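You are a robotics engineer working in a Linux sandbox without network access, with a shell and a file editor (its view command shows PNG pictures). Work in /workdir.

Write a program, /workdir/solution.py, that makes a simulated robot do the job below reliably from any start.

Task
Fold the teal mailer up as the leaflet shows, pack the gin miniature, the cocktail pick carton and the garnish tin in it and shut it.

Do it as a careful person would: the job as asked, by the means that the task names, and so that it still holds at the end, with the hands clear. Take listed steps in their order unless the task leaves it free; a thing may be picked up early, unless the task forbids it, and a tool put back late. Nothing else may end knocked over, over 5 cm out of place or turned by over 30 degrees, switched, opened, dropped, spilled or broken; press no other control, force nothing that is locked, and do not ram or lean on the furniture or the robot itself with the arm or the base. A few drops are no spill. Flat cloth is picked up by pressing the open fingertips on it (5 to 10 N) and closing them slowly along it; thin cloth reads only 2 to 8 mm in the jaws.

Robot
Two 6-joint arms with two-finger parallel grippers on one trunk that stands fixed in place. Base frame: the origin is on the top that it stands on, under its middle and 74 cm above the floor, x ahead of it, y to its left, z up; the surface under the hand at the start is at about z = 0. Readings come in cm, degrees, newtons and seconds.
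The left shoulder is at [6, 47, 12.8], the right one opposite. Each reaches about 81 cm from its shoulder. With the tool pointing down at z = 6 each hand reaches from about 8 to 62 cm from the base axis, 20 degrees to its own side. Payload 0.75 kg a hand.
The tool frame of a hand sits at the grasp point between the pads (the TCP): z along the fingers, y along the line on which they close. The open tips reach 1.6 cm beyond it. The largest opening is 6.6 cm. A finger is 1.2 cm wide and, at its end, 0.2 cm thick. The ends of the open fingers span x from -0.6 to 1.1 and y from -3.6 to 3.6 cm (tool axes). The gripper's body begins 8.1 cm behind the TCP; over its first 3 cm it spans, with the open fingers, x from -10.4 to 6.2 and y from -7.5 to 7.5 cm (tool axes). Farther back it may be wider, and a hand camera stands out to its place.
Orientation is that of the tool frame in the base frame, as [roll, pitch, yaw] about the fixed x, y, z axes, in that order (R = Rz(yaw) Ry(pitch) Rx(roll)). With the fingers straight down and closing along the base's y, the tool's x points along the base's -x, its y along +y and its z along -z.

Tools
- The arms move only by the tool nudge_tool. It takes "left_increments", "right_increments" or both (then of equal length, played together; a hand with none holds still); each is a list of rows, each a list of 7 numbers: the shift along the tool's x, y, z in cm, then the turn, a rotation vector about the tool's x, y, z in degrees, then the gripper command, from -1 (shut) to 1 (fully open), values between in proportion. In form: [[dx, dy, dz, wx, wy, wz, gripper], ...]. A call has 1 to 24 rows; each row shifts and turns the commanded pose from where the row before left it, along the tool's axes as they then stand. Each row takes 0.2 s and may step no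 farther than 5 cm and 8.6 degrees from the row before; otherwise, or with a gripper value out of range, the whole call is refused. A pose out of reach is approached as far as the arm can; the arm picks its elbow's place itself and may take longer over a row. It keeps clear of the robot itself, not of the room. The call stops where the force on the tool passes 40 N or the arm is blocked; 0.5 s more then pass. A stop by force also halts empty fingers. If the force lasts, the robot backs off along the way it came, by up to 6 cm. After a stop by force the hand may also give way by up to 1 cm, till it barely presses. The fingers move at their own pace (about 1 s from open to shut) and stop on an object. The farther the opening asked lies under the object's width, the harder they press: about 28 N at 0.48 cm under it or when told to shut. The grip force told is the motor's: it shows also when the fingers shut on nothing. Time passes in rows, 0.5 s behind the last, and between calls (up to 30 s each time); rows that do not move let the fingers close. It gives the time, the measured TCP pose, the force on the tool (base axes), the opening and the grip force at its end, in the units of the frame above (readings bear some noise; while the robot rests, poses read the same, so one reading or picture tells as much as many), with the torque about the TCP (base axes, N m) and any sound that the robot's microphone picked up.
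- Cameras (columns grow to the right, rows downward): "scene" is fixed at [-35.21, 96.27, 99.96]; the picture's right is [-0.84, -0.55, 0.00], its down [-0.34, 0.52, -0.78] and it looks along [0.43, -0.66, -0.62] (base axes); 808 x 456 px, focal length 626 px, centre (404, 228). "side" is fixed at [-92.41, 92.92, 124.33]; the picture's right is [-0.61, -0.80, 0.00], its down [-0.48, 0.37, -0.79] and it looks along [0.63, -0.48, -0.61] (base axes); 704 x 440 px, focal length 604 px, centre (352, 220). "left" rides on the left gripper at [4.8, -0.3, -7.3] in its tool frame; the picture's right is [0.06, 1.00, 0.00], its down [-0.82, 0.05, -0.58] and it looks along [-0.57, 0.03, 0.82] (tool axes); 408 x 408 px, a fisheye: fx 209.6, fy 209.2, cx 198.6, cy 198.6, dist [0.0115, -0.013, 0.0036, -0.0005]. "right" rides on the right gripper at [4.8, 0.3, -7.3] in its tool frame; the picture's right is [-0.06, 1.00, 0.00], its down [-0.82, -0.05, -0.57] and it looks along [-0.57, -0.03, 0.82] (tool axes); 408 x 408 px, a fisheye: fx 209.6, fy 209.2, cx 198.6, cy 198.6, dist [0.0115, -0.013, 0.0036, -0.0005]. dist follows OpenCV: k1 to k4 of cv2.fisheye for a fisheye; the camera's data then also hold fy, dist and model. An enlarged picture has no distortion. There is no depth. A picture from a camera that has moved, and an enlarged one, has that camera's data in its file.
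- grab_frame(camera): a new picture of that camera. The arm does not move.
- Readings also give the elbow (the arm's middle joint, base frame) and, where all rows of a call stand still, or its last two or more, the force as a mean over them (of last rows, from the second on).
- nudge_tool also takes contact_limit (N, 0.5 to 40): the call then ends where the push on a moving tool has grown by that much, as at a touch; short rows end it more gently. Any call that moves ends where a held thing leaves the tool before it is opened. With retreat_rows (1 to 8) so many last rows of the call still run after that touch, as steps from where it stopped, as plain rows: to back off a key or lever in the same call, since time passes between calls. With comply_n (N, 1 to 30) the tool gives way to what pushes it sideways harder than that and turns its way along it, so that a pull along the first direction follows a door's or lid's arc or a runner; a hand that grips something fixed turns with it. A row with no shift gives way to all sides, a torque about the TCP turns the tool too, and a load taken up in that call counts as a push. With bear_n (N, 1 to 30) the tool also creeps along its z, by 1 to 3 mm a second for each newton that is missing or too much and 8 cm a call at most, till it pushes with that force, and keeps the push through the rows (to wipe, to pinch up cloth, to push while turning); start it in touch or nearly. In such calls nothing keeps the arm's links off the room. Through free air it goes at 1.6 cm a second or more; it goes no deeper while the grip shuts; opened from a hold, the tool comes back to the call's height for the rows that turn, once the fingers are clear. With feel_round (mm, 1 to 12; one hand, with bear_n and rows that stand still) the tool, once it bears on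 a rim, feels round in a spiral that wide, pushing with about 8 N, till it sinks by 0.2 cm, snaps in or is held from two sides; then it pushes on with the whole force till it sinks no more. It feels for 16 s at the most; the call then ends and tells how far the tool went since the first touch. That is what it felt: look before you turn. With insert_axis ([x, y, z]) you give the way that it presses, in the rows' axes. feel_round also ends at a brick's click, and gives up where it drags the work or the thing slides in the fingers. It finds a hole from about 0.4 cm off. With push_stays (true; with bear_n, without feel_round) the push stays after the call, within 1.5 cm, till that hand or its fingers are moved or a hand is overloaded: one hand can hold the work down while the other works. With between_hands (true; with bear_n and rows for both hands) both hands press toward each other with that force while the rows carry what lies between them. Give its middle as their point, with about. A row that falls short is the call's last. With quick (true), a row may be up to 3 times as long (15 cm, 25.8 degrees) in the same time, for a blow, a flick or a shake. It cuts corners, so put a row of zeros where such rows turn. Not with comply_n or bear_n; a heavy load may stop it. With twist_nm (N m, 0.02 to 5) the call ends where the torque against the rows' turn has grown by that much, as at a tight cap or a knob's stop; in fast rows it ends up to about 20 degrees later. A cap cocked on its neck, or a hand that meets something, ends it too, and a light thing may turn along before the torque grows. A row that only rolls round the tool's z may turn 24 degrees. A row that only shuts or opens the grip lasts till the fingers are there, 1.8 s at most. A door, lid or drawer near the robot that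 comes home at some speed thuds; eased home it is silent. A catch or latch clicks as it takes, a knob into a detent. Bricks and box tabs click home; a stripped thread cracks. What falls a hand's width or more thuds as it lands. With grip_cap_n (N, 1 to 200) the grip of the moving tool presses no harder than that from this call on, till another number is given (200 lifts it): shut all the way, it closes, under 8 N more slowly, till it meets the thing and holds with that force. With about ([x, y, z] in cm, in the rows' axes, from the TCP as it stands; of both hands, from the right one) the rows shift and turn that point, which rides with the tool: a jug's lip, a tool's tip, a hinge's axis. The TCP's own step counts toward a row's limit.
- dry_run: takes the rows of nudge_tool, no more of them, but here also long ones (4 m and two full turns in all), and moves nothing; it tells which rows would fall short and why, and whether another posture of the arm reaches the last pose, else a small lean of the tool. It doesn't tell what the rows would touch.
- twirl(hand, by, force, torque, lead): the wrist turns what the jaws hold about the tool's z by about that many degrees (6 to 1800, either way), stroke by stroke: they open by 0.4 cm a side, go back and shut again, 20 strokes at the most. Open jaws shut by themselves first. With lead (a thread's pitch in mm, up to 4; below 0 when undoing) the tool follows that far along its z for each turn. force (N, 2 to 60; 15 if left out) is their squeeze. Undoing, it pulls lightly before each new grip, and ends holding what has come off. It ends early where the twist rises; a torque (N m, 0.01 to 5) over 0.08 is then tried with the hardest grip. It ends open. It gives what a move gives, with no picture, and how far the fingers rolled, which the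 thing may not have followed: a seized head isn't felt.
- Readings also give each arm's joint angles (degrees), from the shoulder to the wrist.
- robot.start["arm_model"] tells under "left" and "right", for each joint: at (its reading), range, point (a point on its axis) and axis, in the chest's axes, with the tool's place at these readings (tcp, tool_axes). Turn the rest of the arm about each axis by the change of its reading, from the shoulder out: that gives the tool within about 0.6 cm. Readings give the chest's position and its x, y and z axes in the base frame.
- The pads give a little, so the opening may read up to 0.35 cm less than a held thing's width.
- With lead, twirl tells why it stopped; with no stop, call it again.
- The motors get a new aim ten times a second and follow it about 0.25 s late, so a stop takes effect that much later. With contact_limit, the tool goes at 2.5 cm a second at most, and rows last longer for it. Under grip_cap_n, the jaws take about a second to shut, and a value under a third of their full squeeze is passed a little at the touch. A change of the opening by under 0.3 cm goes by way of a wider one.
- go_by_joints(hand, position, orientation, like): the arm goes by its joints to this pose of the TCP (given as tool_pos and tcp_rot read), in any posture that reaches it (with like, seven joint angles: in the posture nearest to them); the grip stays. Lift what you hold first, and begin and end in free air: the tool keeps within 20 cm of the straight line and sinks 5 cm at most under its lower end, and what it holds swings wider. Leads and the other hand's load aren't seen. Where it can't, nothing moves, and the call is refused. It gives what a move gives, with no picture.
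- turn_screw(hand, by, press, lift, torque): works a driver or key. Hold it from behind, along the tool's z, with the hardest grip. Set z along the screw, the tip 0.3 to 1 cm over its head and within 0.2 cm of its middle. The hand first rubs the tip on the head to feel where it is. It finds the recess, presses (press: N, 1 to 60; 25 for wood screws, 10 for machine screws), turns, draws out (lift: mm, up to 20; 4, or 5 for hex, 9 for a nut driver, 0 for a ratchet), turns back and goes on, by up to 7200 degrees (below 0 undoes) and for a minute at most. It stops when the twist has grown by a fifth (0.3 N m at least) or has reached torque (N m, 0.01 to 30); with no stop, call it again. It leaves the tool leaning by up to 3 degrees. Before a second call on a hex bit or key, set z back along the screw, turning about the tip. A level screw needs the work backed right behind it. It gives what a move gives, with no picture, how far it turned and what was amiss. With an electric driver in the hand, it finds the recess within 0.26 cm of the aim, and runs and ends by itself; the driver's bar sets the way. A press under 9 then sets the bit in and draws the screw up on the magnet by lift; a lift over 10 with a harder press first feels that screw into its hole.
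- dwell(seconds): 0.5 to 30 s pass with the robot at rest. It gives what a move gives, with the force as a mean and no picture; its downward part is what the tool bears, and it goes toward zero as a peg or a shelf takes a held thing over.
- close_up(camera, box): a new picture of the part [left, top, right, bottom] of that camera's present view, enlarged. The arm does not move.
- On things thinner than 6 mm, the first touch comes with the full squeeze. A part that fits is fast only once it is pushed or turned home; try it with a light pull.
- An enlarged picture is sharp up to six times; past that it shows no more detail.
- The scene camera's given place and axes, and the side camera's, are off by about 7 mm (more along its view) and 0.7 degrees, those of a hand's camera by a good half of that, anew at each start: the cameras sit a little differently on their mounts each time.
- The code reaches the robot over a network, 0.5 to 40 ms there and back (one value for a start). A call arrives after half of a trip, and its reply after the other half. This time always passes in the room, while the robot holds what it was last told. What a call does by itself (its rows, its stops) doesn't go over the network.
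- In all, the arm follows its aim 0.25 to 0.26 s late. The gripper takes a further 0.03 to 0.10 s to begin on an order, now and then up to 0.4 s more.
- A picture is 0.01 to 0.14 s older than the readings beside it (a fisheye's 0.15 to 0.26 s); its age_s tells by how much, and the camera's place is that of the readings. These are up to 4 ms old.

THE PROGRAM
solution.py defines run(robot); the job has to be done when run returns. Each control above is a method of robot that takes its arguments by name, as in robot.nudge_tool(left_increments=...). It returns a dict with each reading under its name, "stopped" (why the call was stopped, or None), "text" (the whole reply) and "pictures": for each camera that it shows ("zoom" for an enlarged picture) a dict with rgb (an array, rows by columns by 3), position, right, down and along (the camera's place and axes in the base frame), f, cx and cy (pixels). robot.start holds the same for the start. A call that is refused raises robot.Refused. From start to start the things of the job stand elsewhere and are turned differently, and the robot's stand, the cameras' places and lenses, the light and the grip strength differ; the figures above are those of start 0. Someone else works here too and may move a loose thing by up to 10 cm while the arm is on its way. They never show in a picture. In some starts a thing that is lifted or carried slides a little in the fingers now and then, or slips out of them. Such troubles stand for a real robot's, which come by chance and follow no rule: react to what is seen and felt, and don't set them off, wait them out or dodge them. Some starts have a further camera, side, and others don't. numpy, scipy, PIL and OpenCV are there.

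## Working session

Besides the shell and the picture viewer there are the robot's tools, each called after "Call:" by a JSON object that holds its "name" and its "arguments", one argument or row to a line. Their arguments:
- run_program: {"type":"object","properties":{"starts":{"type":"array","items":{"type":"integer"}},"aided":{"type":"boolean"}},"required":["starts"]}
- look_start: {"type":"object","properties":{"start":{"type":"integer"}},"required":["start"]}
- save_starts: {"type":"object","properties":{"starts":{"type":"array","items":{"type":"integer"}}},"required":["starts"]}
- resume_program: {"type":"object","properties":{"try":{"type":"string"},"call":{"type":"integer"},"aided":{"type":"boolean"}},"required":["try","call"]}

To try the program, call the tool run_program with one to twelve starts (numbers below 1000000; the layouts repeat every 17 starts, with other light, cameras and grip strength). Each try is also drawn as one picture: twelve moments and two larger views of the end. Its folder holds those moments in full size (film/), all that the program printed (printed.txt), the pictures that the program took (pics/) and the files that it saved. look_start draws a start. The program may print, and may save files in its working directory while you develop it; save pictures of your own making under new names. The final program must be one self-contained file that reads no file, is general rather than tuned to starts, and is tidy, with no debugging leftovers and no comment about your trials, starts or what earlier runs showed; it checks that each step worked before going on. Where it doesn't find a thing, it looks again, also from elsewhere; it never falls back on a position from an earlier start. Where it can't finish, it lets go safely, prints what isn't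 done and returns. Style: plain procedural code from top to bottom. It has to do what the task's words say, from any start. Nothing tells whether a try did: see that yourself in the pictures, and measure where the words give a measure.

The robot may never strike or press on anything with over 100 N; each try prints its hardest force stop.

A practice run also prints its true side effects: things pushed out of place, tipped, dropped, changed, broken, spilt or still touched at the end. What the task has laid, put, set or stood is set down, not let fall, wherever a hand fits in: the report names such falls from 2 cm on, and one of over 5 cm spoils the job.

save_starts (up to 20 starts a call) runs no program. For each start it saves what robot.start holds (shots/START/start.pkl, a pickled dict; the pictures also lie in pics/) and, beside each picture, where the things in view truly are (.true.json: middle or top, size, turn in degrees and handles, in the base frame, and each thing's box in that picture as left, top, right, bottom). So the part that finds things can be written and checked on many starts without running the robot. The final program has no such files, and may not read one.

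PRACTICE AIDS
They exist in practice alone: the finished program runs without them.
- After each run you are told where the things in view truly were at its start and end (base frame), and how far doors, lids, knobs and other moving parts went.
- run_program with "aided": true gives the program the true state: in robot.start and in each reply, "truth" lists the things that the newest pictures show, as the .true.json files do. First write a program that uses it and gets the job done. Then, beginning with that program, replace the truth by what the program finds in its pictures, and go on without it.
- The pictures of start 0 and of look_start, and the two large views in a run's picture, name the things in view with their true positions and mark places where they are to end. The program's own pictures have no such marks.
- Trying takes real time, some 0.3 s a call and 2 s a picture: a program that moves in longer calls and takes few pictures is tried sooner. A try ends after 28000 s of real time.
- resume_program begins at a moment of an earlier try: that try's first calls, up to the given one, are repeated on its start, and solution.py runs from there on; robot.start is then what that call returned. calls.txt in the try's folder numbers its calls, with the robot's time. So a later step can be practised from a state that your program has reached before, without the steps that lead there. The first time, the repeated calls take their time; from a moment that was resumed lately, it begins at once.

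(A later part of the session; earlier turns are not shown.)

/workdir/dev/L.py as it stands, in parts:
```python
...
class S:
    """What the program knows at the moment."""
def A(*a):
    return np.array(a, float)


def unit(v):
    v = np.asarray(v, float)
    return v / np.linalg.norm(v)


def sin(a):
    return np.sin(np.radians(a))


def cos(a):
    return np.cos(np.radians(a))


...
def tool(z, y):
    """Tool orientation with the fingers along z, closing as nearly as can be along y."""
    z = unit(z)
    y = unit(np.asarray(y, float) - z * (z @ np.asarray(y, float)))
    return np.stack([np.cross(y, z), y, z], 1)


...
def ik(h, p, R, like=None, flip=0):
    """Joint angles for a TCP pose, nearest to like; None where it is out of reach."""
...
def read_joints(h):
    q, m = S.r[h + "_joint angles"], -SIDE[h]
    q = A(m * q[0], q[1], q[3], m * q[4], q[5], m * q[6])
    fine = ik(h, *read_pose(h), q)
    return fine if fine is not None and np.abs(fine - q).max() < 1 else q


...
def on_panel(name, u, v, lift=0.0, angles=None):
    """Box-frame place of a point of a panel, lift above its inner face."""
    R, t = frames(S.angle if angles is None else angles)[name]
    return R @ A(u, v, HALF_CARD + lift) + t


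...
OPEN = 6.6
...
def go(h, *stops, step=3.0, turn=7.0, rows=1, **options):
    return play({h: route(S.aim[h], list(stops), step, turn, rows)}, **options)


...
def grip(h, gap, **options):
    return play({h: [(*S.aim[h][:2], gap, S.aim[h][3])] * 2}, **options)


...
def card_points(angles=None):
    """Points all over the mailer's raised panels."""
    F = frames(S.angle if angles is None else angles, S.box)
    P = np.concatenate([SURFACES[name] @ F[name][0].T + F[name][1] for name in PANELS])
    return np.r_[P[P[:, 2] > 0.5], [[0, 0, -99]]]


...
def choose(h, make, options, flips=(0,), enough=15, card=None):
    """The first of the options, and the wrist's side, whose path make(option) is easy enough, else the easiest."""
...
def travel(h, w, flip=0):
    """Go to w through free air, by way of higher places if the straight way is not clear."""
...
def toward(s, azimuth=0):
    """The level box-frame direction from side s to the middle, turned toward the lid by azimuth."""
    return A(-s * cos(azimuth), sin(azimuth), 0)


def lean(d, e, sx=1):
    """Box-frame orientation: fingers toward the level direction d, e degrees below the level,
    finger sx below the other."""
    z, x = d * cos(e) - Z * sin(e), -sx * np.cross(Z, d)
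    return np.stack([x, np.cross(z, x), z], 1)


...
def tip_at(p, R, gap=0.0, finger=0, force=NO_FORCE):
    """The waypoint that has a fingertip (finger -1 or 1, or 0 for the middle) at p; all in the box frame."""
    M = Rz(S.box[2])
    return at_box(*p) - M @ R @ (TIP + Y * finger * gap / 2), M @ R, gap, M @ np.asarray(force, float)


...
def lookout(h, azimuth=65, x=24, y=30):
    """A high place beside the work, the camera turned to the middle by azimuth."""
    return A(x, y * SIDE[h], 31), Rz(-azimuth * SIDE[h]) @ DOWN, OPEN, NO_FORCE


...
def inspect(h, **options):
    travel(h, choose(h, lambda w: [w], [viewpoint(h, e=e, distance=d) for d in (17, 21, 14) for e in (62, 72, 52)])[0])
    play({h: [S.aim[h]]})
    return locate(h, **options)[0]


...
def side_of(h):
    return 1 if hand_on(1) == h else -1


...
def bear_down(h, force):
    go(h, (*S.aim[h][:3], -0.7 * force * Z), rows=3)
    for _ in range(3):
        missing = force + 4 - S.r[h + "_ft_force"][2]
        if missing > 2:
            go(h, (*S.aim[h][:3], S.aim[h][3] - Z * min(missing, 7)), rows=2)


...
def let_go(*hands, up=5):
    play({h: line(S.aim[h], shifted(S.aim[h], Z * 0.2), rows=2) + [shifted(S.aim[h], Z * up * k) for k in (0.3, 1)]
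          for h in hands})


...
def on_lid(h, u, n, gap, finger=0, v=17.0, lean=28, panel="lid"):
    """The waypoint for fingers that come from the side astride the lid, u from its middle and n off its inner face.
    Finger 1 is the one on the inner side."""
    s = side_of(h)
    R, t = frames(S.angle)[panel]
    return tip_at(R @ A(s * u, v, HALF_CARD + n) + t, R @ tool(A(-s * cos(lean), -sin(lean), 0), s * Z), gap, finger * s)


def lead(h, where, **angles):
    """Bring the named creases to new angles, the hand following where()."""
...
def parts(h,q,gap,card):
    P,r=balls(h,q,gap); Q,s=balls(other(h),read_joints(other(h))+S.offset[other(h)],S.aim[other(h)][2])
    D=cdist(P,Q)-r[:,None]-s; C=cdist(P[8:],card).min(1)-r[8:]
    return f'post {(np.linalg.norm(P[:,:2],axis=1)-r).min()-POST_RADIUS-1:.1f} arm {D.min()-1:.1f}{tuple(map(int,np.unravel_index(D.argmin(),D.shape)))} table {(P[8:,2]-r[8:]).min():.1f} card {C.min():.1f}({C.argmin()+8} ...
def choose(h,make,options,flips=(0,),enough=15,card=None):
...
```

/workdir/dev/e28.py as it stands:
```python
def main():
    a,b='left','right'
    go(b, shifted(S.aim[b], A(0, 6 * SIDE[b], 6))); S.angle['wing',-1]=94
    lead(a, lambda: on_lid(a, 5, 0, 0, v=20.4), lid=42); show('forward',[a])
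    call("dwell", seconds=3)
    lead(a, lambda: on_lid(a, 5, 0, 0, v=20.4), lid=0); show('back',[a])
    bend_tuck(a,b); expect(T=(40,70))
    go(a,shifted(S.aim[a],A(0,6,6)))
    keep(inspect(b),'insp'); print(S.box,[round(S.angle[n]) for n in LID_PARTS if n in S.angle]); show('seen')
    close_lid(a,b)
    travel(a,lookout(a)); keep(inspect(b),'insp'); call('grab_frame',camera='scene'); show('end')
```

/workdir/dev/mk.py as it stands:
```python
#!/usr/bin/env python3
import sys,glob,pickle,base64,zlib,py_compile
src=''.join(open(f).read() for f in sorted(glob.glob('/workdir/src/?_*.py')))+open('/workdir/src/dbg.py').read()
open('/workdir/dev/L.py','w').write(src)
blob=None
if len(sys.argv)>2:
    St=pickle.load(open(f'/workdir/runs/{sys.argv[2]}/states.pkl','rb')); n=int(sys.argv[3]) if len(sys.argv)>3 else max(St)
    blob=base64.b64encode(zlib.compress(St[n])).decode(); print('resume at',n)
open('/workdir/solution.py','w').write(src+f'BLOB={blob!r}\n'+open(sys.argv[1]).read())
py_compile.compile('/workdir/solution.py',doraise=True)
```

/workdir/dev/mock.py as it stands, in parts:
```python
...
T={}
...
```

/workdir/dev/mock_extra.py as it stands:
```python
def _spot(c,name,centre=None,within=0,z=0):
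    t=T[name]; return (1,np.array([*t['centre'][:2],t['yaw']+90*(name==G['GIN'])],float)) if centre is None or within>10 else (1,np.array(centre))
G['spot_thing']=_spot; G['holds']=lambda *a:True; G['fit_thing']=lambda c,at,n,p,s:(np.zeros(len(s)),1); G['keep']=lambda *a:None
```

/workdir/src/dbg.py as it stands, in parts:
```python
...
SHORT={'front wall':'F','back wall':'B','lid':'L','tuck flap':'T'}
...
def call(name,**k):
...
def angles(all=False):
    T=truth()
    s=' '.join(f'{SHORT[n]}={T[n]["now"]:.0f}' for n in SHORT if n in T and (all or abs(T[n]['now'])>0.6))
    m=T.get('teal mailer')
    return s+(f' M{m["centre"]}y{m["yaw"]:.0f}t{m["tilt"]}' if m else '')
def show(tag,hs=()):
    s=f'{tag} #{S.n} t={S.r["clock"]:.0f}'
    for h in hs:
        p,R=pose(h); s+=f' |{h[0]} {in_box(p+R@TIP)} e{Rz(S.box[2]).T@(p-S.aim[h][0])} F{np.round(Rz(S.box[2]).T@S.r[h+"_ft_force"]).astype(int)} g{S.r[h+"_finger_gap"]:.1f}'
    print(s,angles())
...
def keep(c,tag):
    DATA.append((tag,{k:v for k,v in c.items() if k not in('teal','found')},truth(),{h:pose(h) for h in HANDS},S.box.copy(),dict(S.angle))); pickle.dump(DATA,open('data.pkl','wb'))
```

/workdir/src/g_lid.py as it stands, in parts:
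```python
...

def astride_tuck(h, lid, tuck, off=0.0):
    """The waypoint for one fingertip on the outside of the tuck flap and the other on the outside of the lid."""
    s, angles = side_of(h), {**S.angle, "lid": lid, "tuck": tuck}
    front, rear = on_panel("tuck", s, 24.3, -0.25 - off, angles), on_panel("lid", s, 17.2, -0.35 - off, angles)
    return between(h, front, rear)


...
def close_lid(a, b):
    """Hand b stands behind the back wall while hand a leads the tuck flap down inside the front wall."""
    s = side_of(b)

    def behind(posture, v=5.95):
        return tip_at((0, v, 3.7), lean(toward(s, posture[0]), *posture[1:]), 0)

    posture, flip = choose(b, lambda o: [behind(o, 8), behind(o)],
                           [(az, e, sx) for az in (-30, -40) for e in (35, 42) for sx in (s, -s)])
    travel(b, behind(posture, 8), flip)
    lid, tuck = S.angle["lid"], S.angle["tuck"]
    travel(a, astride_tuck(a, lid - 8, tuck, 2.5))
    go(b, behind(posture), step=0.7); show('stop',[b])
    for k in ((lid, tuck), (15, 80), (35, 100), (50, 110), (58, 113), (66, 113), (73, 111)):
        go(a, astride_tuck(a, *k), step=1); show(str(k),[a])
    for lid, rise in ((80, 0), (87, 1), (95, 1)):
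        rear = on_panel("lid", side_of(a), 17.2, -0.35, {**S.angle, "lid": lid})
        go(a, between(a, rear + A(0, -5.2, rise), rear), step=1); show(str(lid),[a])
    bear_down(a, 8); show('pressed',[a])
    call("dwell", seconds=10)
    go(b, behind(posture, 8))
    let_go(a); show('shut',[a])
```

```bash
cd /workdir; python3 - <<'E'
import re
s=open('src/g_lid.py').read()
s=s.replace("""    def behind(posture, v=5.95):
        return tip_at((0, v, 3.7), lean(toward(s, posture[0]), *posture[1:]), 0)

    posture, flip = choose(b, lambda o: [behind(o, 8), behind(o)],
                           [(az, e, sx) for az in (-30, -40) for e in (35, 42) for sx in (s, -s)])
    travel(b, behind(posture, 8), flip)
""","""    def behind(posture, back=0.0):
        R = lean(toward(s, posture[0]), *posture[1:])
        return tip_at(A(0, 5.95, 3.7) - back * unit(R[:, 2] - 0.5 * Y), R, 0)

    posture, flip = choose(b, lambda o: [behind(o, 5), behind(o)],
                           [(az, e, sx) for az in (-30, -40) for e in (35, 42) for sx in (s, -s)])
    print(posture,flip,[parts(b,ik(b,*behind(posture,k)[:2],flip=flip),0,card_points()) for k in (0,5)], read_joints(b), ik(b,*behind(posture,5)[:2],flip=flip))
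    travel(b, behind(posture, 5), flip)
""").replace("go(b, behind(posture, 8))","go(b, behind(posture, 5))")
open('src/g_lid.py','w').write(s)
E
python3 dev/mk.py dev/e28.py 046_start6 392; python3 dev/mock.py 6
```

```text
resume at 392
[26.56 -0.06 89.73] [0, 56, 94, 94]
(-40, 35, -1) 0 ['post 7.1 arm 21.3(8, 0) table 3.0 card 0.7(8)', 'post 4.4 arm 24.0(8, 0) table 5.1 card 4.5(8)'] [ 56.84  -4.   105.09  19.62  55.83 140.8 ] [  90.78   10.9   128.83 -100.59   33.18 -140.86]
mock ok t= 120 calls 453
```

```bash
cd /workdir; sed -i '/print(posture,flip,\[parts/d' src/g_lid.py; python3 dev/mk.py dev/e28.py 046_start6 392
```

```text
resume at 392
```

Call:
{"name": "resume_program", "arguments": {
  "try": "046_start6",
  "call": 392,
  "aided": true
}}

```text
start 6: the program ran to its end; ended at 724 s after 60 calls; force stops 0; side effects: none; picture: runs/047_start6/film.png
truly, at the start (base frame, cm): teal mailer middle [23.4, 2.9, 0.1], turned 109.0 degrees; gin miniature middle [10.7, -24.0, 1.0], turned 2.0 degrees; teal mailer inside top [23.0, 2.7, 0.2], turned 109.0 degrees; cocktail pick carton middle [4.9, 20.5, 0.9], turned -161.0 degrees; garnish tin middle [26.8, 31.4, 0.9], turned -58.0 degrees; teal mailer left outer wall middle [27.0, -7.8, 0.1], turned to -0.0 degrees (shut 90.0, open 0.0); teal mailer left front ear middle [34.2, -4.7, 0.1], turned to -0.0 degrees (shut 90.0, open 0.0); teal mailer front wall middle [30.9, 5.4, 0.1], turned to 0.0 degrees (shut 90.0, open 0.0); teal mailer left wall top middle [27.9, -10.6, 0.1], turned to 0.0 degrees (shut 90.0, open 0.0); teal mailer left inner wall middle [28.8, -13.4, 0.1], turned to 0.0 degrees (shut 90.0, open 0.0); teal mailer left back ear middle [19.3, -9.8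, 0.1], turned to 0.0 degrees (shut 90.0, open 0.0); teal mailer back wall middle [15.7, 0.3, 0.1], turned to -0.0 degrees (shut 90.0, open 0.0); teal mailer right front ear middle [27.4, 15.5, 0.1], turned to -0.0 degrees (shut 90.0, open 0.0); teal mailer right outer wall middle [19.7, 13.6, 0.1], turned to -0.0 degrees (shut 90.0, open 0.0); teal mailer left lid wing middle [11.2, -11.6, 0.1], turned to 0.0 degrees (shut 90.0, open 0.0); teal mailer lid middle [8.2, -2.3, 0.1], turned to -0.0 degrees (shut 90.0, open 0.0)
truly, at the end (base frame, cm): teal mailer middle [28.1, 0.0, 0.1], turned 93.0 degrees; gin miniature middle [28.0, -3.1, 1.2], turned -88.0 degrees; teal mailer inside top [27.7, -0.1, 0.2], turned 93.0 degrees; cocktail pick carton middle [27.4, 2.9, 1.1], turned -179.0 degrees; garnish tin middle [27.1, 3.0, 2.8], turned 6.0 degrees; teal mailer left lid wing middle [28.3, -7.7, 6.9], turned to 93.5 degrees (shut 90.0, open 0.0); teal mailer lid middle [26.7, -0.1, 8.5], turned to 59.5 degrees (shut 90.0, open 0.0); teal mailer left wall top middle [28.5, -8.4, 5.5], turned to 88.4 degrees (shut 90.0, open 0.0); teal mailer tuck flap middle [33.2, 0.2, 12.4], turned to 13.0 degrees (shut 90.0, open 0.0); teal mailer left inner wall middle [28.5, -8.1, 2.9], turned to 90.9 degrees (shut 90.0, open 0.0); teal mailer left outer wall middle [28.5, -8.6, 2.8], turned to 89.5 degrees (shut 90.0, open 0.0); teal mailer back wall middle [22.6, -0.3, 2.8], turned to 85.7 degrees (shut 90.0, open 0.0); teal mailer front wall middle [33.4, 0.2, 2.8], turned to 90.3 degrees (shut 90.0, open 0.0); teal mailer right lid wing middle [27.5, 7.7, 6.9], turned to 90.7 degrees (shut 90.0, open 0.0); teal mailer right wall top middle [27.7, 8.3, 5.5], turned to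 92.3 degrees (shut 90.0, open 0.0); teal mailer right inner wall middle [27.7, 8.0, 2.8], turned to 86.9 degrees (shut 90.0, open 0.0)
truly, parts that move: teal mailer left outer wall turns from 90 (shut) to 0 (open) degrees: -0 at the start, -0 to 89.5 on the way, 89.5 at the end; teal mailer left front ear turns from 90 (shut) to 0 (open) degrees: -0 at the start, -0 to -0 on the way, -0 at the end; teal mailer front wall turns from 90 (shut) to 0 (open) degrees: 0 at the start, 0 to 90.4 on the way, 90.3 at the end; teal mailer left wall top turns from 90 (shut) to 0 (open) degrees: 0 at the start, 0 to 88.4 on the way, 88.4 at the end; teal mailer left inner wall turns from 90 (shut) to 0 (open) degrees: 0 at the start, 0 to 90.9 on the way, 90.9 at the end; teal mailer left back ear turns from 90 (shut) to 0 (open) degrees: 0 at the start, 0 to 0 on the way, 0 at the end; teal mailer back wall turns from 90 (shut) to 0 (open) degrees: -0 at the start, -0 to 85.7 on the way, 85.7 at the end; teal mailer right front ear turns from 90 (shut) to 0 (open) degrees: -0 at the start, -0 to 89.5 on the way, 89.5 at the end
-3] g3.0 F=90 B=84 L=4 T=54 lo=90 lt=88 li=91 lw=94 rfe=90 rt=92 rw=91 M[27.2, -0.3, 0.1]y89t0
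[27.23  0.01 91.04] [0, 59, 88, 95]
seen #423 t=650 F=90 B=84 L=4 T=54 lo=90 lt=88 li=91 lw=94 rt=92 ri=87 rw=91 M[27.5, -0.2, 0.1]y90t0
stop #430 t=675 |r [-0.03  6.05  3.43] e[-0.02  0.11 -0.27] F[-6  4  2] g0.0 B=84 L=4 T=54 lo=90 lt=88 li=91 lw=94 ro=90 rt=92 ri=87 rw=91 M[28.0, -0.2, 0.1]y88t0
(np.float64(0.0), np.float64(59.36718589060984)) #431 t=676 |l [ 0.97  5.35 14.67] e[-0.03  0.06 -0.19] F[-7  2 -3] g6.6 B=84 L=5 T=54 lo=90 lt=88 li=91 lw=94 ro=90 rt=92 ri=87 rw=91 M[28.0, -0.2, 0.1]y88t0
(15, 80) #432 t=678 |l [ 0.83  2.7  13.93] e[-0.16 -0.03  0.04] F[ 0  1 -3] g5.9 B=84 L=26 T=59 lo=90 lt=88 li=91 lw=94 ro=90 rt=92 ri=87 rw=91 M[28.0, -0.2, 0.1]y88t0
(35, 100) #433 t=679 |l [ 0.98  0.04 11.61] e[-0.03 -0.24 -0.26] F[5 2 0] g5.0 F=90 B=84 L=58 T=54 lo=90 lt=88 li=91 lw=94 rt=92 ri=87 rw=91 M[28.0, -0.1, 0.1]y88t0
(50, 110) #434 t=680 |l [ 1.11 -1.39 10.18] e[ 0.11 -0.4   0.09] F[5 1 2] g4.7 F=90 B=84 L=72 T=54 lo=90 lt=88 li=91 lw=94 rt=92 ri=87 rw=91 M[28.0, -0.1, 0.1]y89t0
(58, 113) #435 t=682 |l [ 1.1  -1.79  9.08] e[ 0.11 -0.31 -0.01] F[7 2 0] g4.6 F=90 B=84 L=81 T=54 lo=90 lt=88 li=91 lw=94 rt=92 ri=87 rw=91 M[27.8, 0.1, 0.1]y93t0
(66, 113) #436 t=683 |l [ 1.15 -2.12  7.89] e[ 0.16 -0.19 -0.16] F[5 1 0] g4.6 F=90 B=84 L=90 T=53 lt=88 li=91 lw=94 ro=90 rt=92 ri=87 rw=91 M[27.7, 0.1, 0.1]y93t0
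(73, 111) #437 t=684 |l [ 0.87 -2.24  7.51] e[-0.11 -0.01  0.4 ] F[8 3 5] g4.5 F=90 B=84 L=93 T=24 lt=88 li=91 lw=94 ro=90 rt=92 ri=87 rw=91 M[27.7, 0.1, 0.1]y93t0
80 #438 t=686 |l [ 1.01 -2.38  6.98] e[-0.01  0.66 -0.37] F[-8 -5 -1] g5.2 F=90 B=85 L=89 T=32 lt=88 li=91 lw=94 ro=90 rt=92 ri=87 rw=91 M[27.9, 0.1, 0.1]y93t0
87 #439 t=687 |l [ 0.92 -2.81  7.05] e[-0.09  0.42 -0.04] F[-7 -5 -1] g5.3 F=90 B=85 L=90 T=32 lt=88 li=91 lw=94 ro=90 rt=92 ri=87 rw=91 M[28.0, 0.0, 0.1]y93t0
95 #440 t=688 |l [ 0.77 -3.04  6.66] e[-0.21  0.29  0.46] F[ 2  2 11] g5.3 F=90 B=85 L=93 T=20 lt=88 li=91 lw=94 ro=90 rt=92 ri=87 rw=91 M[28.1, -0.1, 0.1]y93t0
pressed #441 t=689 |l [ 0.77 -3.06  6.51] e[-0.21  0.27  0.31] F[ 1  3 12] g5.3 F=90 B=85 L=94 T=1 lt=88 li=91 lw=94 ro=90 rt=92 ri=87 rw=91 M[28.1, -0.1, 0.1]y93t0
shut #444 t=702 |l [ 0.98 -3.28 10.78] e[-0.03  0.05 -0.41] F[ 0  0 -5] g5.3 F=90 B=86 L=68 T=12 lt=88 li=91 lw=94 ro=90 rt=92 ri=87 rw=91 M[28.1, 0.0, 0.1]y93t0
end #452 t=724 F=90 B=86 L=60 T=13 lo=90 lt=88 li=91 lw=94 rt=92 ri=87 rw=91 M[28.1, 0.0, 0.1]y93t0
```

```bash
cd /workdir; cut -c1-230 runs/047_start6/printed.txt | head -14; ls runs/047_start6 runs/047_start6/film runs/047_start6/pics | tail -40
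```

```text
forward #394 t=603 |l [ 4.86 -0.27 13.06] e[-0.13 -0.05 -0.02] F[2 4 2] g0.1 F=90 B=85 L=44 lt=88 lw=94 rbe=90 ro=90 rt=92 ri=87 rw=116 M[27.3, -0.3, 0.1]y90t0
back #396 t=610 |l [ 4.93  6.49 15.12] e[-0.07  0.09  0.03] F[-3 -4  3] g0.1 F=90 B=85 L=2 lt=88 lw=94 rbe=90 ro=90 rt=92 ri=87 rw=115 M[27.2, -0.4, 0.2]y90t1
wall #407 t=623 |r [-5.04 -5.17  3.29] e[-0.04  0.17 -0.21] F[ 2  0 17] g0.1 F=90 B=85 lo=90 lt=88 li=91 lw=94 rbe=90 rt=92 rw=115 M[27.2, -0.3, 0.1]y89t0
tuck #410 t=626 |l [ 5.99  6.63 18.33] e[-0.01 -0.01 -0.15] F[-1  0  0] g0.1 F=90 B=85 L=2 T=-2 lo=90 lt=88 li=91 lw=94 rfe=90 ri=87 rw=91 M[27.1, -0.3, 0.2]y89t1
rolled #411 t=629 |l [ 5.86  3.86 15.82] e[-0.13 -0.01  0.28] F[-5 -3  7] g0.1 F=90 B=84 L=5 T=96 lo=90 lt=88 li=91 lw=94 rbe=90 rt=92 rw=91 M[27.1, -0.3, 0.1]y89t0
free #415 t=638 |l [11.84  4.4  17.56] e[-0.16  0.    0.07] F[-5 -4 -3] g3.0 F=90 B=84 L=4 T=54 lo=90 lt=88 li=91 lw=94 rfe=90 rt=92 rw=91 M[27.2, -0.3, 0.1]y89t0
[27.23  0.01 91.04] [0, 59, 88, 95]
seen #423 t=650 F=90 B=84 L=4 T=54 lo=90 lt=88 li=91 lw=94 rt=92 ri=87 rw=91 M[27.5, -0.2, 0.1]y90t0
stop #430 t=675 |r [-0.03  6.05  3.43] e[-0.02  0.11 -0.27] F[-6  4  2] g0.0 B=84 L=4 T=54 lo=90 lt=88 li=91 lw=94 ro=90 rt=92 ri=87 rw=91 M[28.0, -0.2, 0.1]y88t0
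(np.float64(0.0), np.float64(59.36718589060984)) #431 t=676 |l [ 0.97  5.35 14.67] e[-0.03  0.06 -0.19] F[-7  2 -3] g6.6 B=84 L=5 T=54 lo=90 lt=88 li=91 lw=94 ro=90 rt=92 ri=87 rw=91 M[28.0, -0.2, 0.1]y88t0
(15, 80) #432 t=678 |l [ 0.83  2.7  13.93] e[-0.16 -0.03  0.04] F[ 0  1 -3] g5.9 B=84 L=26 T=59 lo=90 lt=88 li=91 lw=94 ro=90 rt=92 ri=87 rw=91 M[28.0, -0.2, 0.1]y88t0
(35, 100) #433 t=679 |l [ 0.98  0.04 11.61] e[-0.03 -0.24 -0.26] F[5 2 0] g5.0 F=90 B=84 L=58 T=54 lo=90 lt=88 li=91 lw=94 rt=92 ri=87 rw=91 M[28.0, -0.1, 0.1]y88t0
(50, 110) #434 t=680 |l [ 1.11 -1.39 10.18] e[ 0.11 -0.4   0.09] F[5 1 2] g4.7 F=90 B=84 L=72 T=54 lo=90 lt=88 li=91 lw=94 rt=92 ri=87 rw=91 M[28.0, -0.1, 0.1]y89t0
(58, 113) #435 t=682 |l [ 1.1  -1.79  9.08] e[ 0.11 -0.31 -0.01] F[7 2 0] g4.6 F=90 B=84 L=81 T=54 lo=90 lt=88 li=91 lw=94 rt=92 ri=87 rw=91 M[27.8, 0.1, 0.1]y93t0
runs/047_start6:
calls.txt
data.pkl
film
film.png
log.pkl
pics
printed.txt
solution.py
states.pkl

runs/047_start6/film:
00_553s.png
01_582s.png
02_582s.png
03_615s.png
04_648s.png
05_648s.png
06_683s.png
07_683s.png
08_723s.png
09_724s.png
10_724s.png
11_724s.png

runs/047_start6/pics:
460_right.json
460_right.png
483_right.json
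483_right.png
513_right.json
513_right.png
514_scene.json
514_scene.png
```

View /workdir/runs/047_start6/film.png

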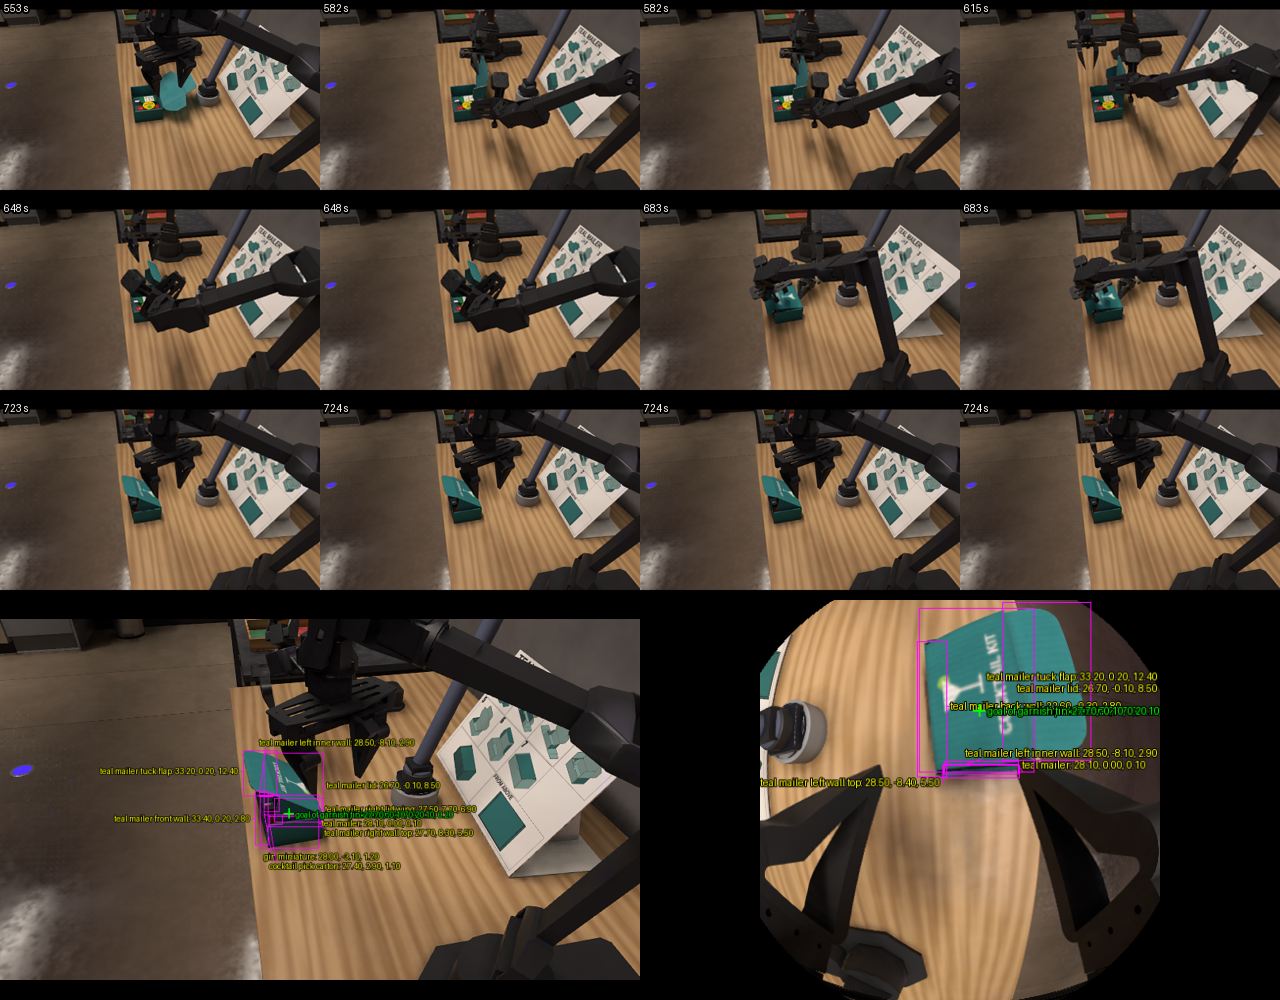

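```bash
cd /workdir; python3 - <<'E'
s=open('src/g_lid.py').read()
i=s.index('def astride_tuck')
s=s[:i]+'''def astride_tuck(h, lid, tuck, r=3.0, off=0.0, off_lid=0.0):
    """The waypoint for one fingertip outside the tuck flap, r from its crease, and the other outside the lid."""
    s, angles = side_of(h), {**S.angle, "lid": lid, "tuck": tuck}
    front = on_panel("tuck", 0, 21.2 + r, -0.25 - off, angles)
    rear = on_panel("lid", 0, 18.2, -0.35 - off_lid, angles)
    y = unit(rear - front)
    R = tool(-s * X * cos(56) - np.cross(X, y) * sin(56), -s * y)
    return tip_at(rear, R, min(OPEN, np.linalg.norm(rear - front)), -s)


def close_lid(a, b):
    """Hand b stands behind the back wall while hand a leads the tuck flap down inside the front wall."""
    s = side_of(b)

    def behind(posture, back=0.0):
        R = lean(toward(s, posture[0]), *posture[1:])
        return tip_at(A(0, 6.1, 3.7) - back * unit(R[:, 2] - 0.5 * Y), R, 0)

    posture, flip = choose(b, lambda o: [behind(o, 5), behind(o)],
                           [(az, e, sx) for az in (-30, -40) for e in (35, 42) for sx in (s, -s)])
    travel(b, behind(posture, 5), flip)
    lid, tuck = S.angle["lid"], S.angle["tuck"]
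    travel(a, astride_tuck(a, lid - 8, tuck, 3, 2.5, 2.5))
    go(b, behind(posture), step=0.7); show('stop',[b])
    for k in ((lid, tuck, 3, 0.7), (25, tuck, 3, 0.7), (48, tuck, 3, 0.7), (49, 75, 3.2), (51, 95, 3.2), (55, 112, 3.2), (64, 114, 3.2),
              (71, 112, 2.8), (77, 106, 2.0), (82, 100, 1.4), (86, 60, 2.5, 1), (96, 45, 2.5, 1)):
        go(a, astride_tuck(a, *k), step=1); show(str(np.round(k[:2])),[a])
    bear_down(a, 8); show('pressed',[a])
    call("dwell", seconds=10)
    go(b, behind(posture, 5))
    let_go(a); show('shut',[a])
'''
open('src/g_lid.py','w').write(s)
s=open('src/dbg.py').read()
s=s.replace("""    s=' '.join(f'{SHORT[n]}={T[n]["now"]:.0f}' for n in SHORT if n in T and (all or abs(T[n]['now'])>0.6))""","""    s=' '.join(f'{SHORT[n]}={T[n]["now"]:.0f}' for n in SHORT if n in T and (all or abs(T[n]['now'])>0.6) and (not getattr(S,'tray',0) or SHORT[n] in('B','L','T','lw','rw')))""")
open('src/dbg.py','w').write(s)
E
cat > dev/e29.py <<'E'
def main():
    a,b='left','right'
    close_lid(a,b)
    travel(a,lookout(a)); keep(inspect(b),'insp'); call('grab_frame',camera='scene'); show('end')
    call('dwell',seconds=30); show('later')
E
python3 dev/mk.py dev/e29.py 047_start6 423; python3 dev/mock.py 6
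```

```text
resume at 423
mock ok t= 102 calls 456
```

Call:
{"name": "resume_program", "arguments": {
  "try": "047_start6",
  "call": 423,
  "aided": true
}}

```text
start 6: the program ran to its end; ended at 755 s after 31 calls; force stops 0; side effects: none; picture: runs/048_start6/film.png
truly, at the start (base frame, cm): teal mailer middle [23.4, 2.9, 0.1], turned 109.0 degrees; gin miniature middle [10.7, -24.0, 1.0], turned 2.0 degrees; teal mailer inside top [23.0, 2.7, 0.2], turned 109.0 degrees; cocktail pick carton middle [4.9, 20.5, 0.9], turned -161.0 degrees; garnish tin middle [26.8, 31.4, 0.9], turned -58.0 degrees; teal mailer left outer wall middle [27.0, -7.8, 0.1], turned to -0.0 degrees (shut 90.0, open 0.0); teal mailer left front ear middle [34.2, -4.7, 0.1], turned to -0.0 degrees (shut 90.0, open 0.0); teal mailer front wall middle [30.9, 5.4, 0.1], turned to 0.0 degrees (shut 90.0, open 0.0); teal mailer left wall top middle [27.9, -10.6, 0.1], turned to 0.0 degrees (shut 90.0, open 0.0); teal mailer left inner wall middle [28.8, -13.4, 0.1], turned to 0.0 degrees (shut 90.0, open 0.0); teal mailer left back ear middle [19.3, -9.8, 0.1], turned to 0.0 degrees (shut 90.0, open 0.0); teal mailer back wall middle [15.7, 0.3, 0.1], turned to -0.0 degrees (shut 90.0, open 0.0); teal mailer right front ear middle [27.4, 15.5, 0.1], turned to -0.0 degrees (shut 90.0, open 0.0); teal mailer right outer wall middle [19.7, 13.6, 0.1], turned to -0.0 degrees (shut 90.0, open 0.0); teal mailer left lid wing middle [11.2, -11.6, 0.1], turned to 0.0 degrees (shut 90.0, open 0.0); teal mailer lid middle [8.2, -2.3, 0.1], turned to -0.0 degrees (shut 90.0, open 0.0)
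truly, at the end (base frame, cm): teal mailer middle [27.8, -0.3, 0.1], turned 91.0 degrees; gin miniature middle [27.6, -3.3, 1.2], turned -89.0 degrees; teal mailer inside top [27.4, -0.3, 0.2], turned 91.0 degrees; cocktail pick carton middle [27.0, 2.8, 1.1], turned -179.0 degrees; garnish tin middle [26.8, 2.9, 2.8], turned 5.0 degrees; teal mailer left lid wing middle [28.3, -7.9, 6.9], turned to 93.5 degrees (shut 90.0, open 0.0); teal mailer left wall top middle [28.0, -8.6, 5.5], turned to 88.4 degrees (shut 90.0, open 0.0); teal mailer lid middle [26.9, -0.3, 8.4], turned to 54.5 degrees (shut 90.0, open 0.0); teal mailer tuck flap middle [33.6, -0.1, 10.8], turned to 48.0 degrees (shut 90.0, open 0.0); teal mailer left inner wall middle [28.0, -8.4, 2.9], turned to 90.9 degrees (shut 90.0, open 0.0); teal mailer left outer wall middle [28.0, -8.9, 2.8], turned to 89.5 degrees (shut 90.0, open 0.0); teal mailer left front ear middle [30.9, -8.6, 2.6], turned to 89.5 degrees (shut 90.0, open 0.0); teal mailer back wall middle [22.5, -0.4, 2.8], turned to 91.4 degrees (shut 90.0, open 0.0); teal mailer front wall middle [33.1, -0.1, 2.8], turned to 91.4 degrees (shut 90.0, open 0.0); teal mailer right lid wing middle [28.0, 7.5, 6.9], turned to 90.6 degrees (shut 90.0, open 0.0); teal mailer right wall top middle [27.6, 8.1, 5.5], turned to 92.3 degrees (shut 90.0, open 0.0)
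truly, parts that move: teal mailer left outer wall turns from 90 (shut) to 0 (open) degrees: -0 at the start, -0 to 89.5 on the way, 89.5 at the end; teal mailer left front ear turns from 90 (shut) to 0 (open) degrees: -0 at the start, -0 to 89.5 on the way, 89.5 at the end; teal mailer front wall turns from 90 (shut) to 0 (open) degrees: 0 at the start, 0 to 91.4 on the way, 91.4 at the end; teal mailer left wall top turns from 90 (shut) to 0 (open) degrees: 0 at the start, 0 to 88.4 on the way, 88.4 at the end; teal mailer left inner wall turns from 90 (shut) to 0 (open) degrees: 0 at the start, 0 to 90.9 on the way, 90.9 at the end; teal mailer left back ear turns from 90 (shut) to 0 (open) degrees: 0 at the start, 0 to 89.4 on the way, 89.4 at the end; teal mailer back wall turns from 90 (shut) to 0 (open) degrees: -0 at the start, -0 to 91.4 on the way, 91.4 at the end; teal mailer right front ear turns from 90 (shut) to 0 (open) degrees: -0 at the start, -0 to 89.5 on the way, 89.5 at the end
stop #430 t=675 |r [0.08 6.26 3.48] e[ 0.08  0.16 -0.21] F[-6  2  2] g0.0 B=84 L=4 T=54 lw=94 rw=91 M[27.8, -0.1, 0.1]y90t0
[ 0. 59.] #431 t=677 |l [ 0.17  5.59 15.15] e[ 0.16  0.03 -0.47] F[-3  2 -4] g5.9 B=84 L=4 T=54 lw=94 rw=91 M[27.9, -0.1, 0.1]y90t0
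[25. 59.] #432 t=678 |l [-0.17  1.31 14.61] e[-0.17  0.03  0.01] F[-1  0 -4] g5.9 B=84 L=25 T=54 lw=94 rw=91 M[28.3, -0.1, 0.1]y88t0
[48. 59.] #433 t=680 |l [-0.02 -1.8  12.04] e[-0.02  0.13 -0.09] F[ 7  4 -1] g5.9 B=84 L=48 T=58 lw=94 rw=91 M[28.4, -0.1, 0.1]y88t0
[49 75] #434 t=681 |l [-0.03 -2.14 11.15] e[-0.03 -0.22 -0.08] F[6 4 0] g5.3 B=84 L=57 T=68 lw=94 rw=91 M[28.4, -0.1, 0.1]y88t0
[51 95] #435 t=682 |l [-0.07 -1.96 10.44] e[-0.06 -0.18 -0.07] F[6 4 1] g4.6 B=84 L=71 T=58 lw=94 rw=91 M[28.3, -0.1, 0.1]y88t0
[ 55 112] #436 t=683 |l [ 0.13 -2.3   9.9 ] e[ 0.15 -0.57  0.16] F[5 2 1] g4.0 B=84 L=77 T=57 lw=94 rw=91 M[27.7, 0.0, 0.1]y91t0
[ 64 114] #437 t=684 |l [ 0.21 -2.7   8.3 ] e[ 0.21 -0.45 -0.2 ] F[6 1 1] g4.0 B=84 L=88 T=57 lw=94 rw=91 M[27.6, 0.0, 0.2]y92t1
[ 71 112] #438 t=685 |l [-0.01 -2.78  7.74] e[ 0.   -0.18  0.01] F[7 2 1] g3.7 B=84 L=91 T=44 lw=94 rw=91 M[27.5, -0.1, 0.1]y92t0
[ 77 106] #439 t=687 |l [ 0.03 -2.51  7.49] e[0.02 0.42 0.24] F[-8 -9  0] g3.6 B=84 L=92 T=39 lw=94 rw=91 M[27.5, -0.1, 0.1]y92t0
[ 82 100] #440 t=687 |l [-0.18 -2.64  7.23] e[-0.17  0.49  0.42] F[-6 -6  2] g3.5 B=84 L=92 T=36 lw=94 rw=91 M[27.6, -0.2, 0.1]y91t0
[86 60] #441 t=688 |l [-0.12 -3.83  6.06] e[-0.13  0.53 -0.22] F[-7 -6  0] g5.7 B=84 L=90 T=47 lw=94 rw=91 M[27.8, -0.3, 0.1]y91t0
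[96 45] #442 t=690 |l [-0.21 -4.65  5.45] e[-0.19 -0.1   0.61] F[10  6 10] g5.8 B=91 L=87 T=37 lw=94 rw=91 M[27.9, -0.4, 0.1]y91t0
pressed #443 t=691 |l [-0.21 -4.66  5.4 ] e[-0.18 -0.11  0.55] F[ 2 -2 18] g5.8 B=91 L=87 T=38 lw=94 rw=91 M[27.9, -0.4, 0.1]y91t0
shut #446 t=704 |l [ 0.12 -4.44  9.18] e[ 0.1   0.11 -0.64] F[ 0  0 -4] g5.8 B=91 L=68 T=46 lw=94 rw=91 M[27.8, -0.3, 0.1]y91t0
end #453 t=724 B=91 L=54 T=48 lw=94 rw=91 M[27.8, -0.3, 0.1]y91t0
later #454 t=755 B=91 L=54 T=48 lw=94 rw=91 M[27.8, -0.3, 0.1]y91t0
```

```bash
cd /workdir; cat > dev/e30.py <<'E'
def main():
    a,b='left','right'
    def on_tuck(u=6.0, gap=0.0):
        return on_lid(a, u, 0, gap, v=23.8, lean=20, panel="tuck")
    for n,top in ((1,108),(2,108),(3,108)):
        lead(a, on_tuck, lid=0, tuck=top); show('rolled',[a])
        for _ in range(n): call("dwell", seconds=20 if n==1 else 25)
        lead(a, on_tuck, lid=0, tuck=75)
        grip(a, 3); show('free',[a]); call("dwell", seconds=5); show('5s')
        grip(a,0)
E
python3 dev/mk.py dev/e30.py 047_start6 411; python3 dev/mock.py 6
```

```text
resume at 411
mock ok t= 186 calls 432
```

Call:
{"name": "resume_program", "arguments": {
  "try": "047_start6",
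  "call": 411,
  "aided": true
}}

```text
start 6: the program ran to its end; ended at 821 s after 21 calls; force stops 0; side effects: kit box front is still touched; kit box flap is still touched; picture: runs/049_start6/film.png
truly, at the start (base frame, cm): teal mailer middle [23.4, 2.9, 0.1], turned 109.0 degrees; gin miniature middle [10.7, -24.0, 1.0], turned 2.0 degrees; teal mailer inside top [23.0, 2.7, 0.2], turned 109.0 degrees; cocktail pick carton middle [4.9, 20.5, 0.9], turned -161.0 degrees; garnish tin middle [26.8, 31.4, 0.9], turned -58.0 degrees; teal mailer left outer wall middle [27.0, -7.8, 0.1], turned to -0.0 degrees (shut 90.0, open 0.0); teal mailer left front ear middle [34.2, -4.7, 0.1], turned to -0.0 degrees (shut 90.0, open 0.0); teal mailer front wall middle [30.9, 5.4, 0.1], turned to 0.0 degrees (shut 90.0, open 0.0); teal mailer left wall top middle [27.9, -10.6, 0.1], turned to 0.0 degrees (shut 90.0, open 0.0); teal mailer left inner wall middle [28.8, -13.4, 0.1], turned to 0.0 degrees (shut 90.0, open 0.0); teal mailer left back ear middle [19.3, -9.8, 0.1], turned to 0.0 degrees (shut 90.0, open 0.0); teal mailer back wall middle [15.7, 0.3, 0.1], turned to -0.0 degrees (shut 90.0, open 0.0); teal mailer right front ear middle [27.4, 15.5, 0.1], turned to -0.0 degrees (shut 90.0, open 0.0); teal mailer right outer wall middle [19.7, 13.6, 0.1], turned to -0.0 degrees (shut 90.0, open 0.0); teal mailer left lid wing middle [11.2, -11.6, 0.1], turned to 0.0 degrees (shut 90.0, open 0.0); teal mailer lid middle [8.2, -2.3, 0.1], turned to -0.0 degrees (shut 90.0, open 0.0)
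truly, at the end (base frame, cm): teal mailer middle [26.7, -0.3, 0.1], turned 91.0 degrees; gin miniature middle [26.5, -3.4, 1.2], turned -89.0 degrees; teal mailer inside top [26.3, -0.3, 0.2], turned 91.0 degrees; cocktail pick carton middle [26.0, 2.7, 1.1], turned -180.0 degrees; garnish tin middle [25.8, 2.8, 2.8], turned 5.0 degrees; teal mailer left front ear middle [29.9, -8.6, 2.7], turned to 89.5 degrees (shut 90.0, open 0.0); teal mailer front wall middle [32.1, -0.2, 2.8], turned to 88.9 degrees (shut 90.0, open 0.0); teal mailer left wall top middle [26.8, -8.7, 5.5], turned to 88.4 degrees (shut 90.0, open 0.0); teal mailer right lid wing middle [22.7, 7.3, 10.8], turned to 89.8 degrees (shut 90.0, open 0.0); teal mailer left inner wall middle [26.8, -8.4, 2.9], turned to 90.9 degrees (shut 90.0, open 0.0); teal mailer left outer wall middle [26.8, -8.9, 2.8], turned to 89.5 degrees (shut 90.0, open 0.0); teal mailer tuck flap middle [23.4, -0.4, 16.6], turned to 71.4 degrees (shut 90.0, open 0.0); teal mailer lid middle [20.9, -0.5, 10.7], turned to 7.8 degrees (shut 90.0, open 0.0); teal mailer left lid wing middle [23.1, -8.0, 10.8], turned to 93.5 degrees (shut 90.0, open 0.0); teal mailer right wall top middle [26.5, 8.0, 5.5], turned to 91.4 degrees (shut 90.0, open 0.0); teal mailer back wall middle [21.0, -0.4, 2.8], turned to 83.9 degrees (shut 90.0, open 0.0)
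truly, parts that move: teal mailer left outer wall turns from 90 (shut) to 0 (open) degrees: -0 at the start, -0 to 89.5 on the way, 89.5 at the end; teal mailer left front ear turns from 90 (shut) to 0 (open) degrees: -0 at the start, -0 to 89.5 on the way, 89.5 at the end; teal mailer front wall turns from 90 (shut) to 0 (open) degrees: 0 at the start, 0 to 90.4 on the way, 88.9 at the end; teal mailer left wall top turns from 90 (shut) to 0 (open) degrees: 0 at the start, 0 to 88.4 on the way, 88.4 at the end; teal mailer left inner wall turns from 90 (shut) to 0 (open) degrees: 0 at the start, 0 to 90.9 on the way, 90.9 at the end; teal mailer left back ear turns from 90 (shut) to 0 (open) degrees: 0 at the start, 0 to 89.5 on the way, 89.5 at the end; teal mailer back wall turns from 90 (shut) to 0 (open) degrees: -0 at the start, -0 to 84.8 on the way, 83.9 at the end; teal mailer right front ear turns from 90 (shut) to 0 (open) degrees: -0 at the start, -0 to 89.5 on the way, 89.5 at the end
rolled #412 t=633 |l [ 5.83  3.3  15.64] e[-0.16 -0.61  0.37] F[-7 -7  7] g0.1 L=10 T=96 lw=94 rw=91 M[27.0, -0.3, 0.1]y90t0
free #415 t=658 |l [ 5.98  4.05 16.87] e[-0.02  0.05  0.12] F[-5 -5  0] g2.9 L=7 T=57 lw=94 rw=90 M[27.0, -0.2, 0.1]y90t0
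5s #416 t=663 L=7 T=57 lw=94 rw=89 M[27.0, -0.2, 0.1]y90t0
rolled #418 t=668 |l [ 6.01  3.53 15.58] e[ 0.01 -0.39  0.31] F[-6 -8  8] g0.1 L=10 T=97 lw=94 rw=89 M[26.9, -0.3, 0.1]y91t0
free #422 t=723 |l [ 5.98  4.17 16.72] e[-0.03  0.16 -0.02] F[ 1 -1  0] g3.0 L=7 T=58 lw=94 rw=91 M[26.8, -0.3, 0.1]y91t0
5s #423 t=729 L=7 T=58 lw=94 rw=91 M[26.8, -0.3, 0.1]y91t0
rolled #425 t=733 |l [ 6.01  3.66 15.49] e[ 0.02 -0.26  0.21] F[-3 -6  9] g0.1 L=10 T=99 lw=94 rw=91 M[26.8, -0.3, 0.1]y91t0
free #430 t=814 |l [ 6.02  4.11 16.62] e[ 0.01  0.11 -0.11] F[-5 -5  0] g3.0 L=8 T=59 lw=94 rw=91 M[26.7, -0.3, 0.1]y91t0
5s #431 t=820 L=7 T=59 lw=94 rw=90 M[26.7, -0.3, 0.1]y91t0
```

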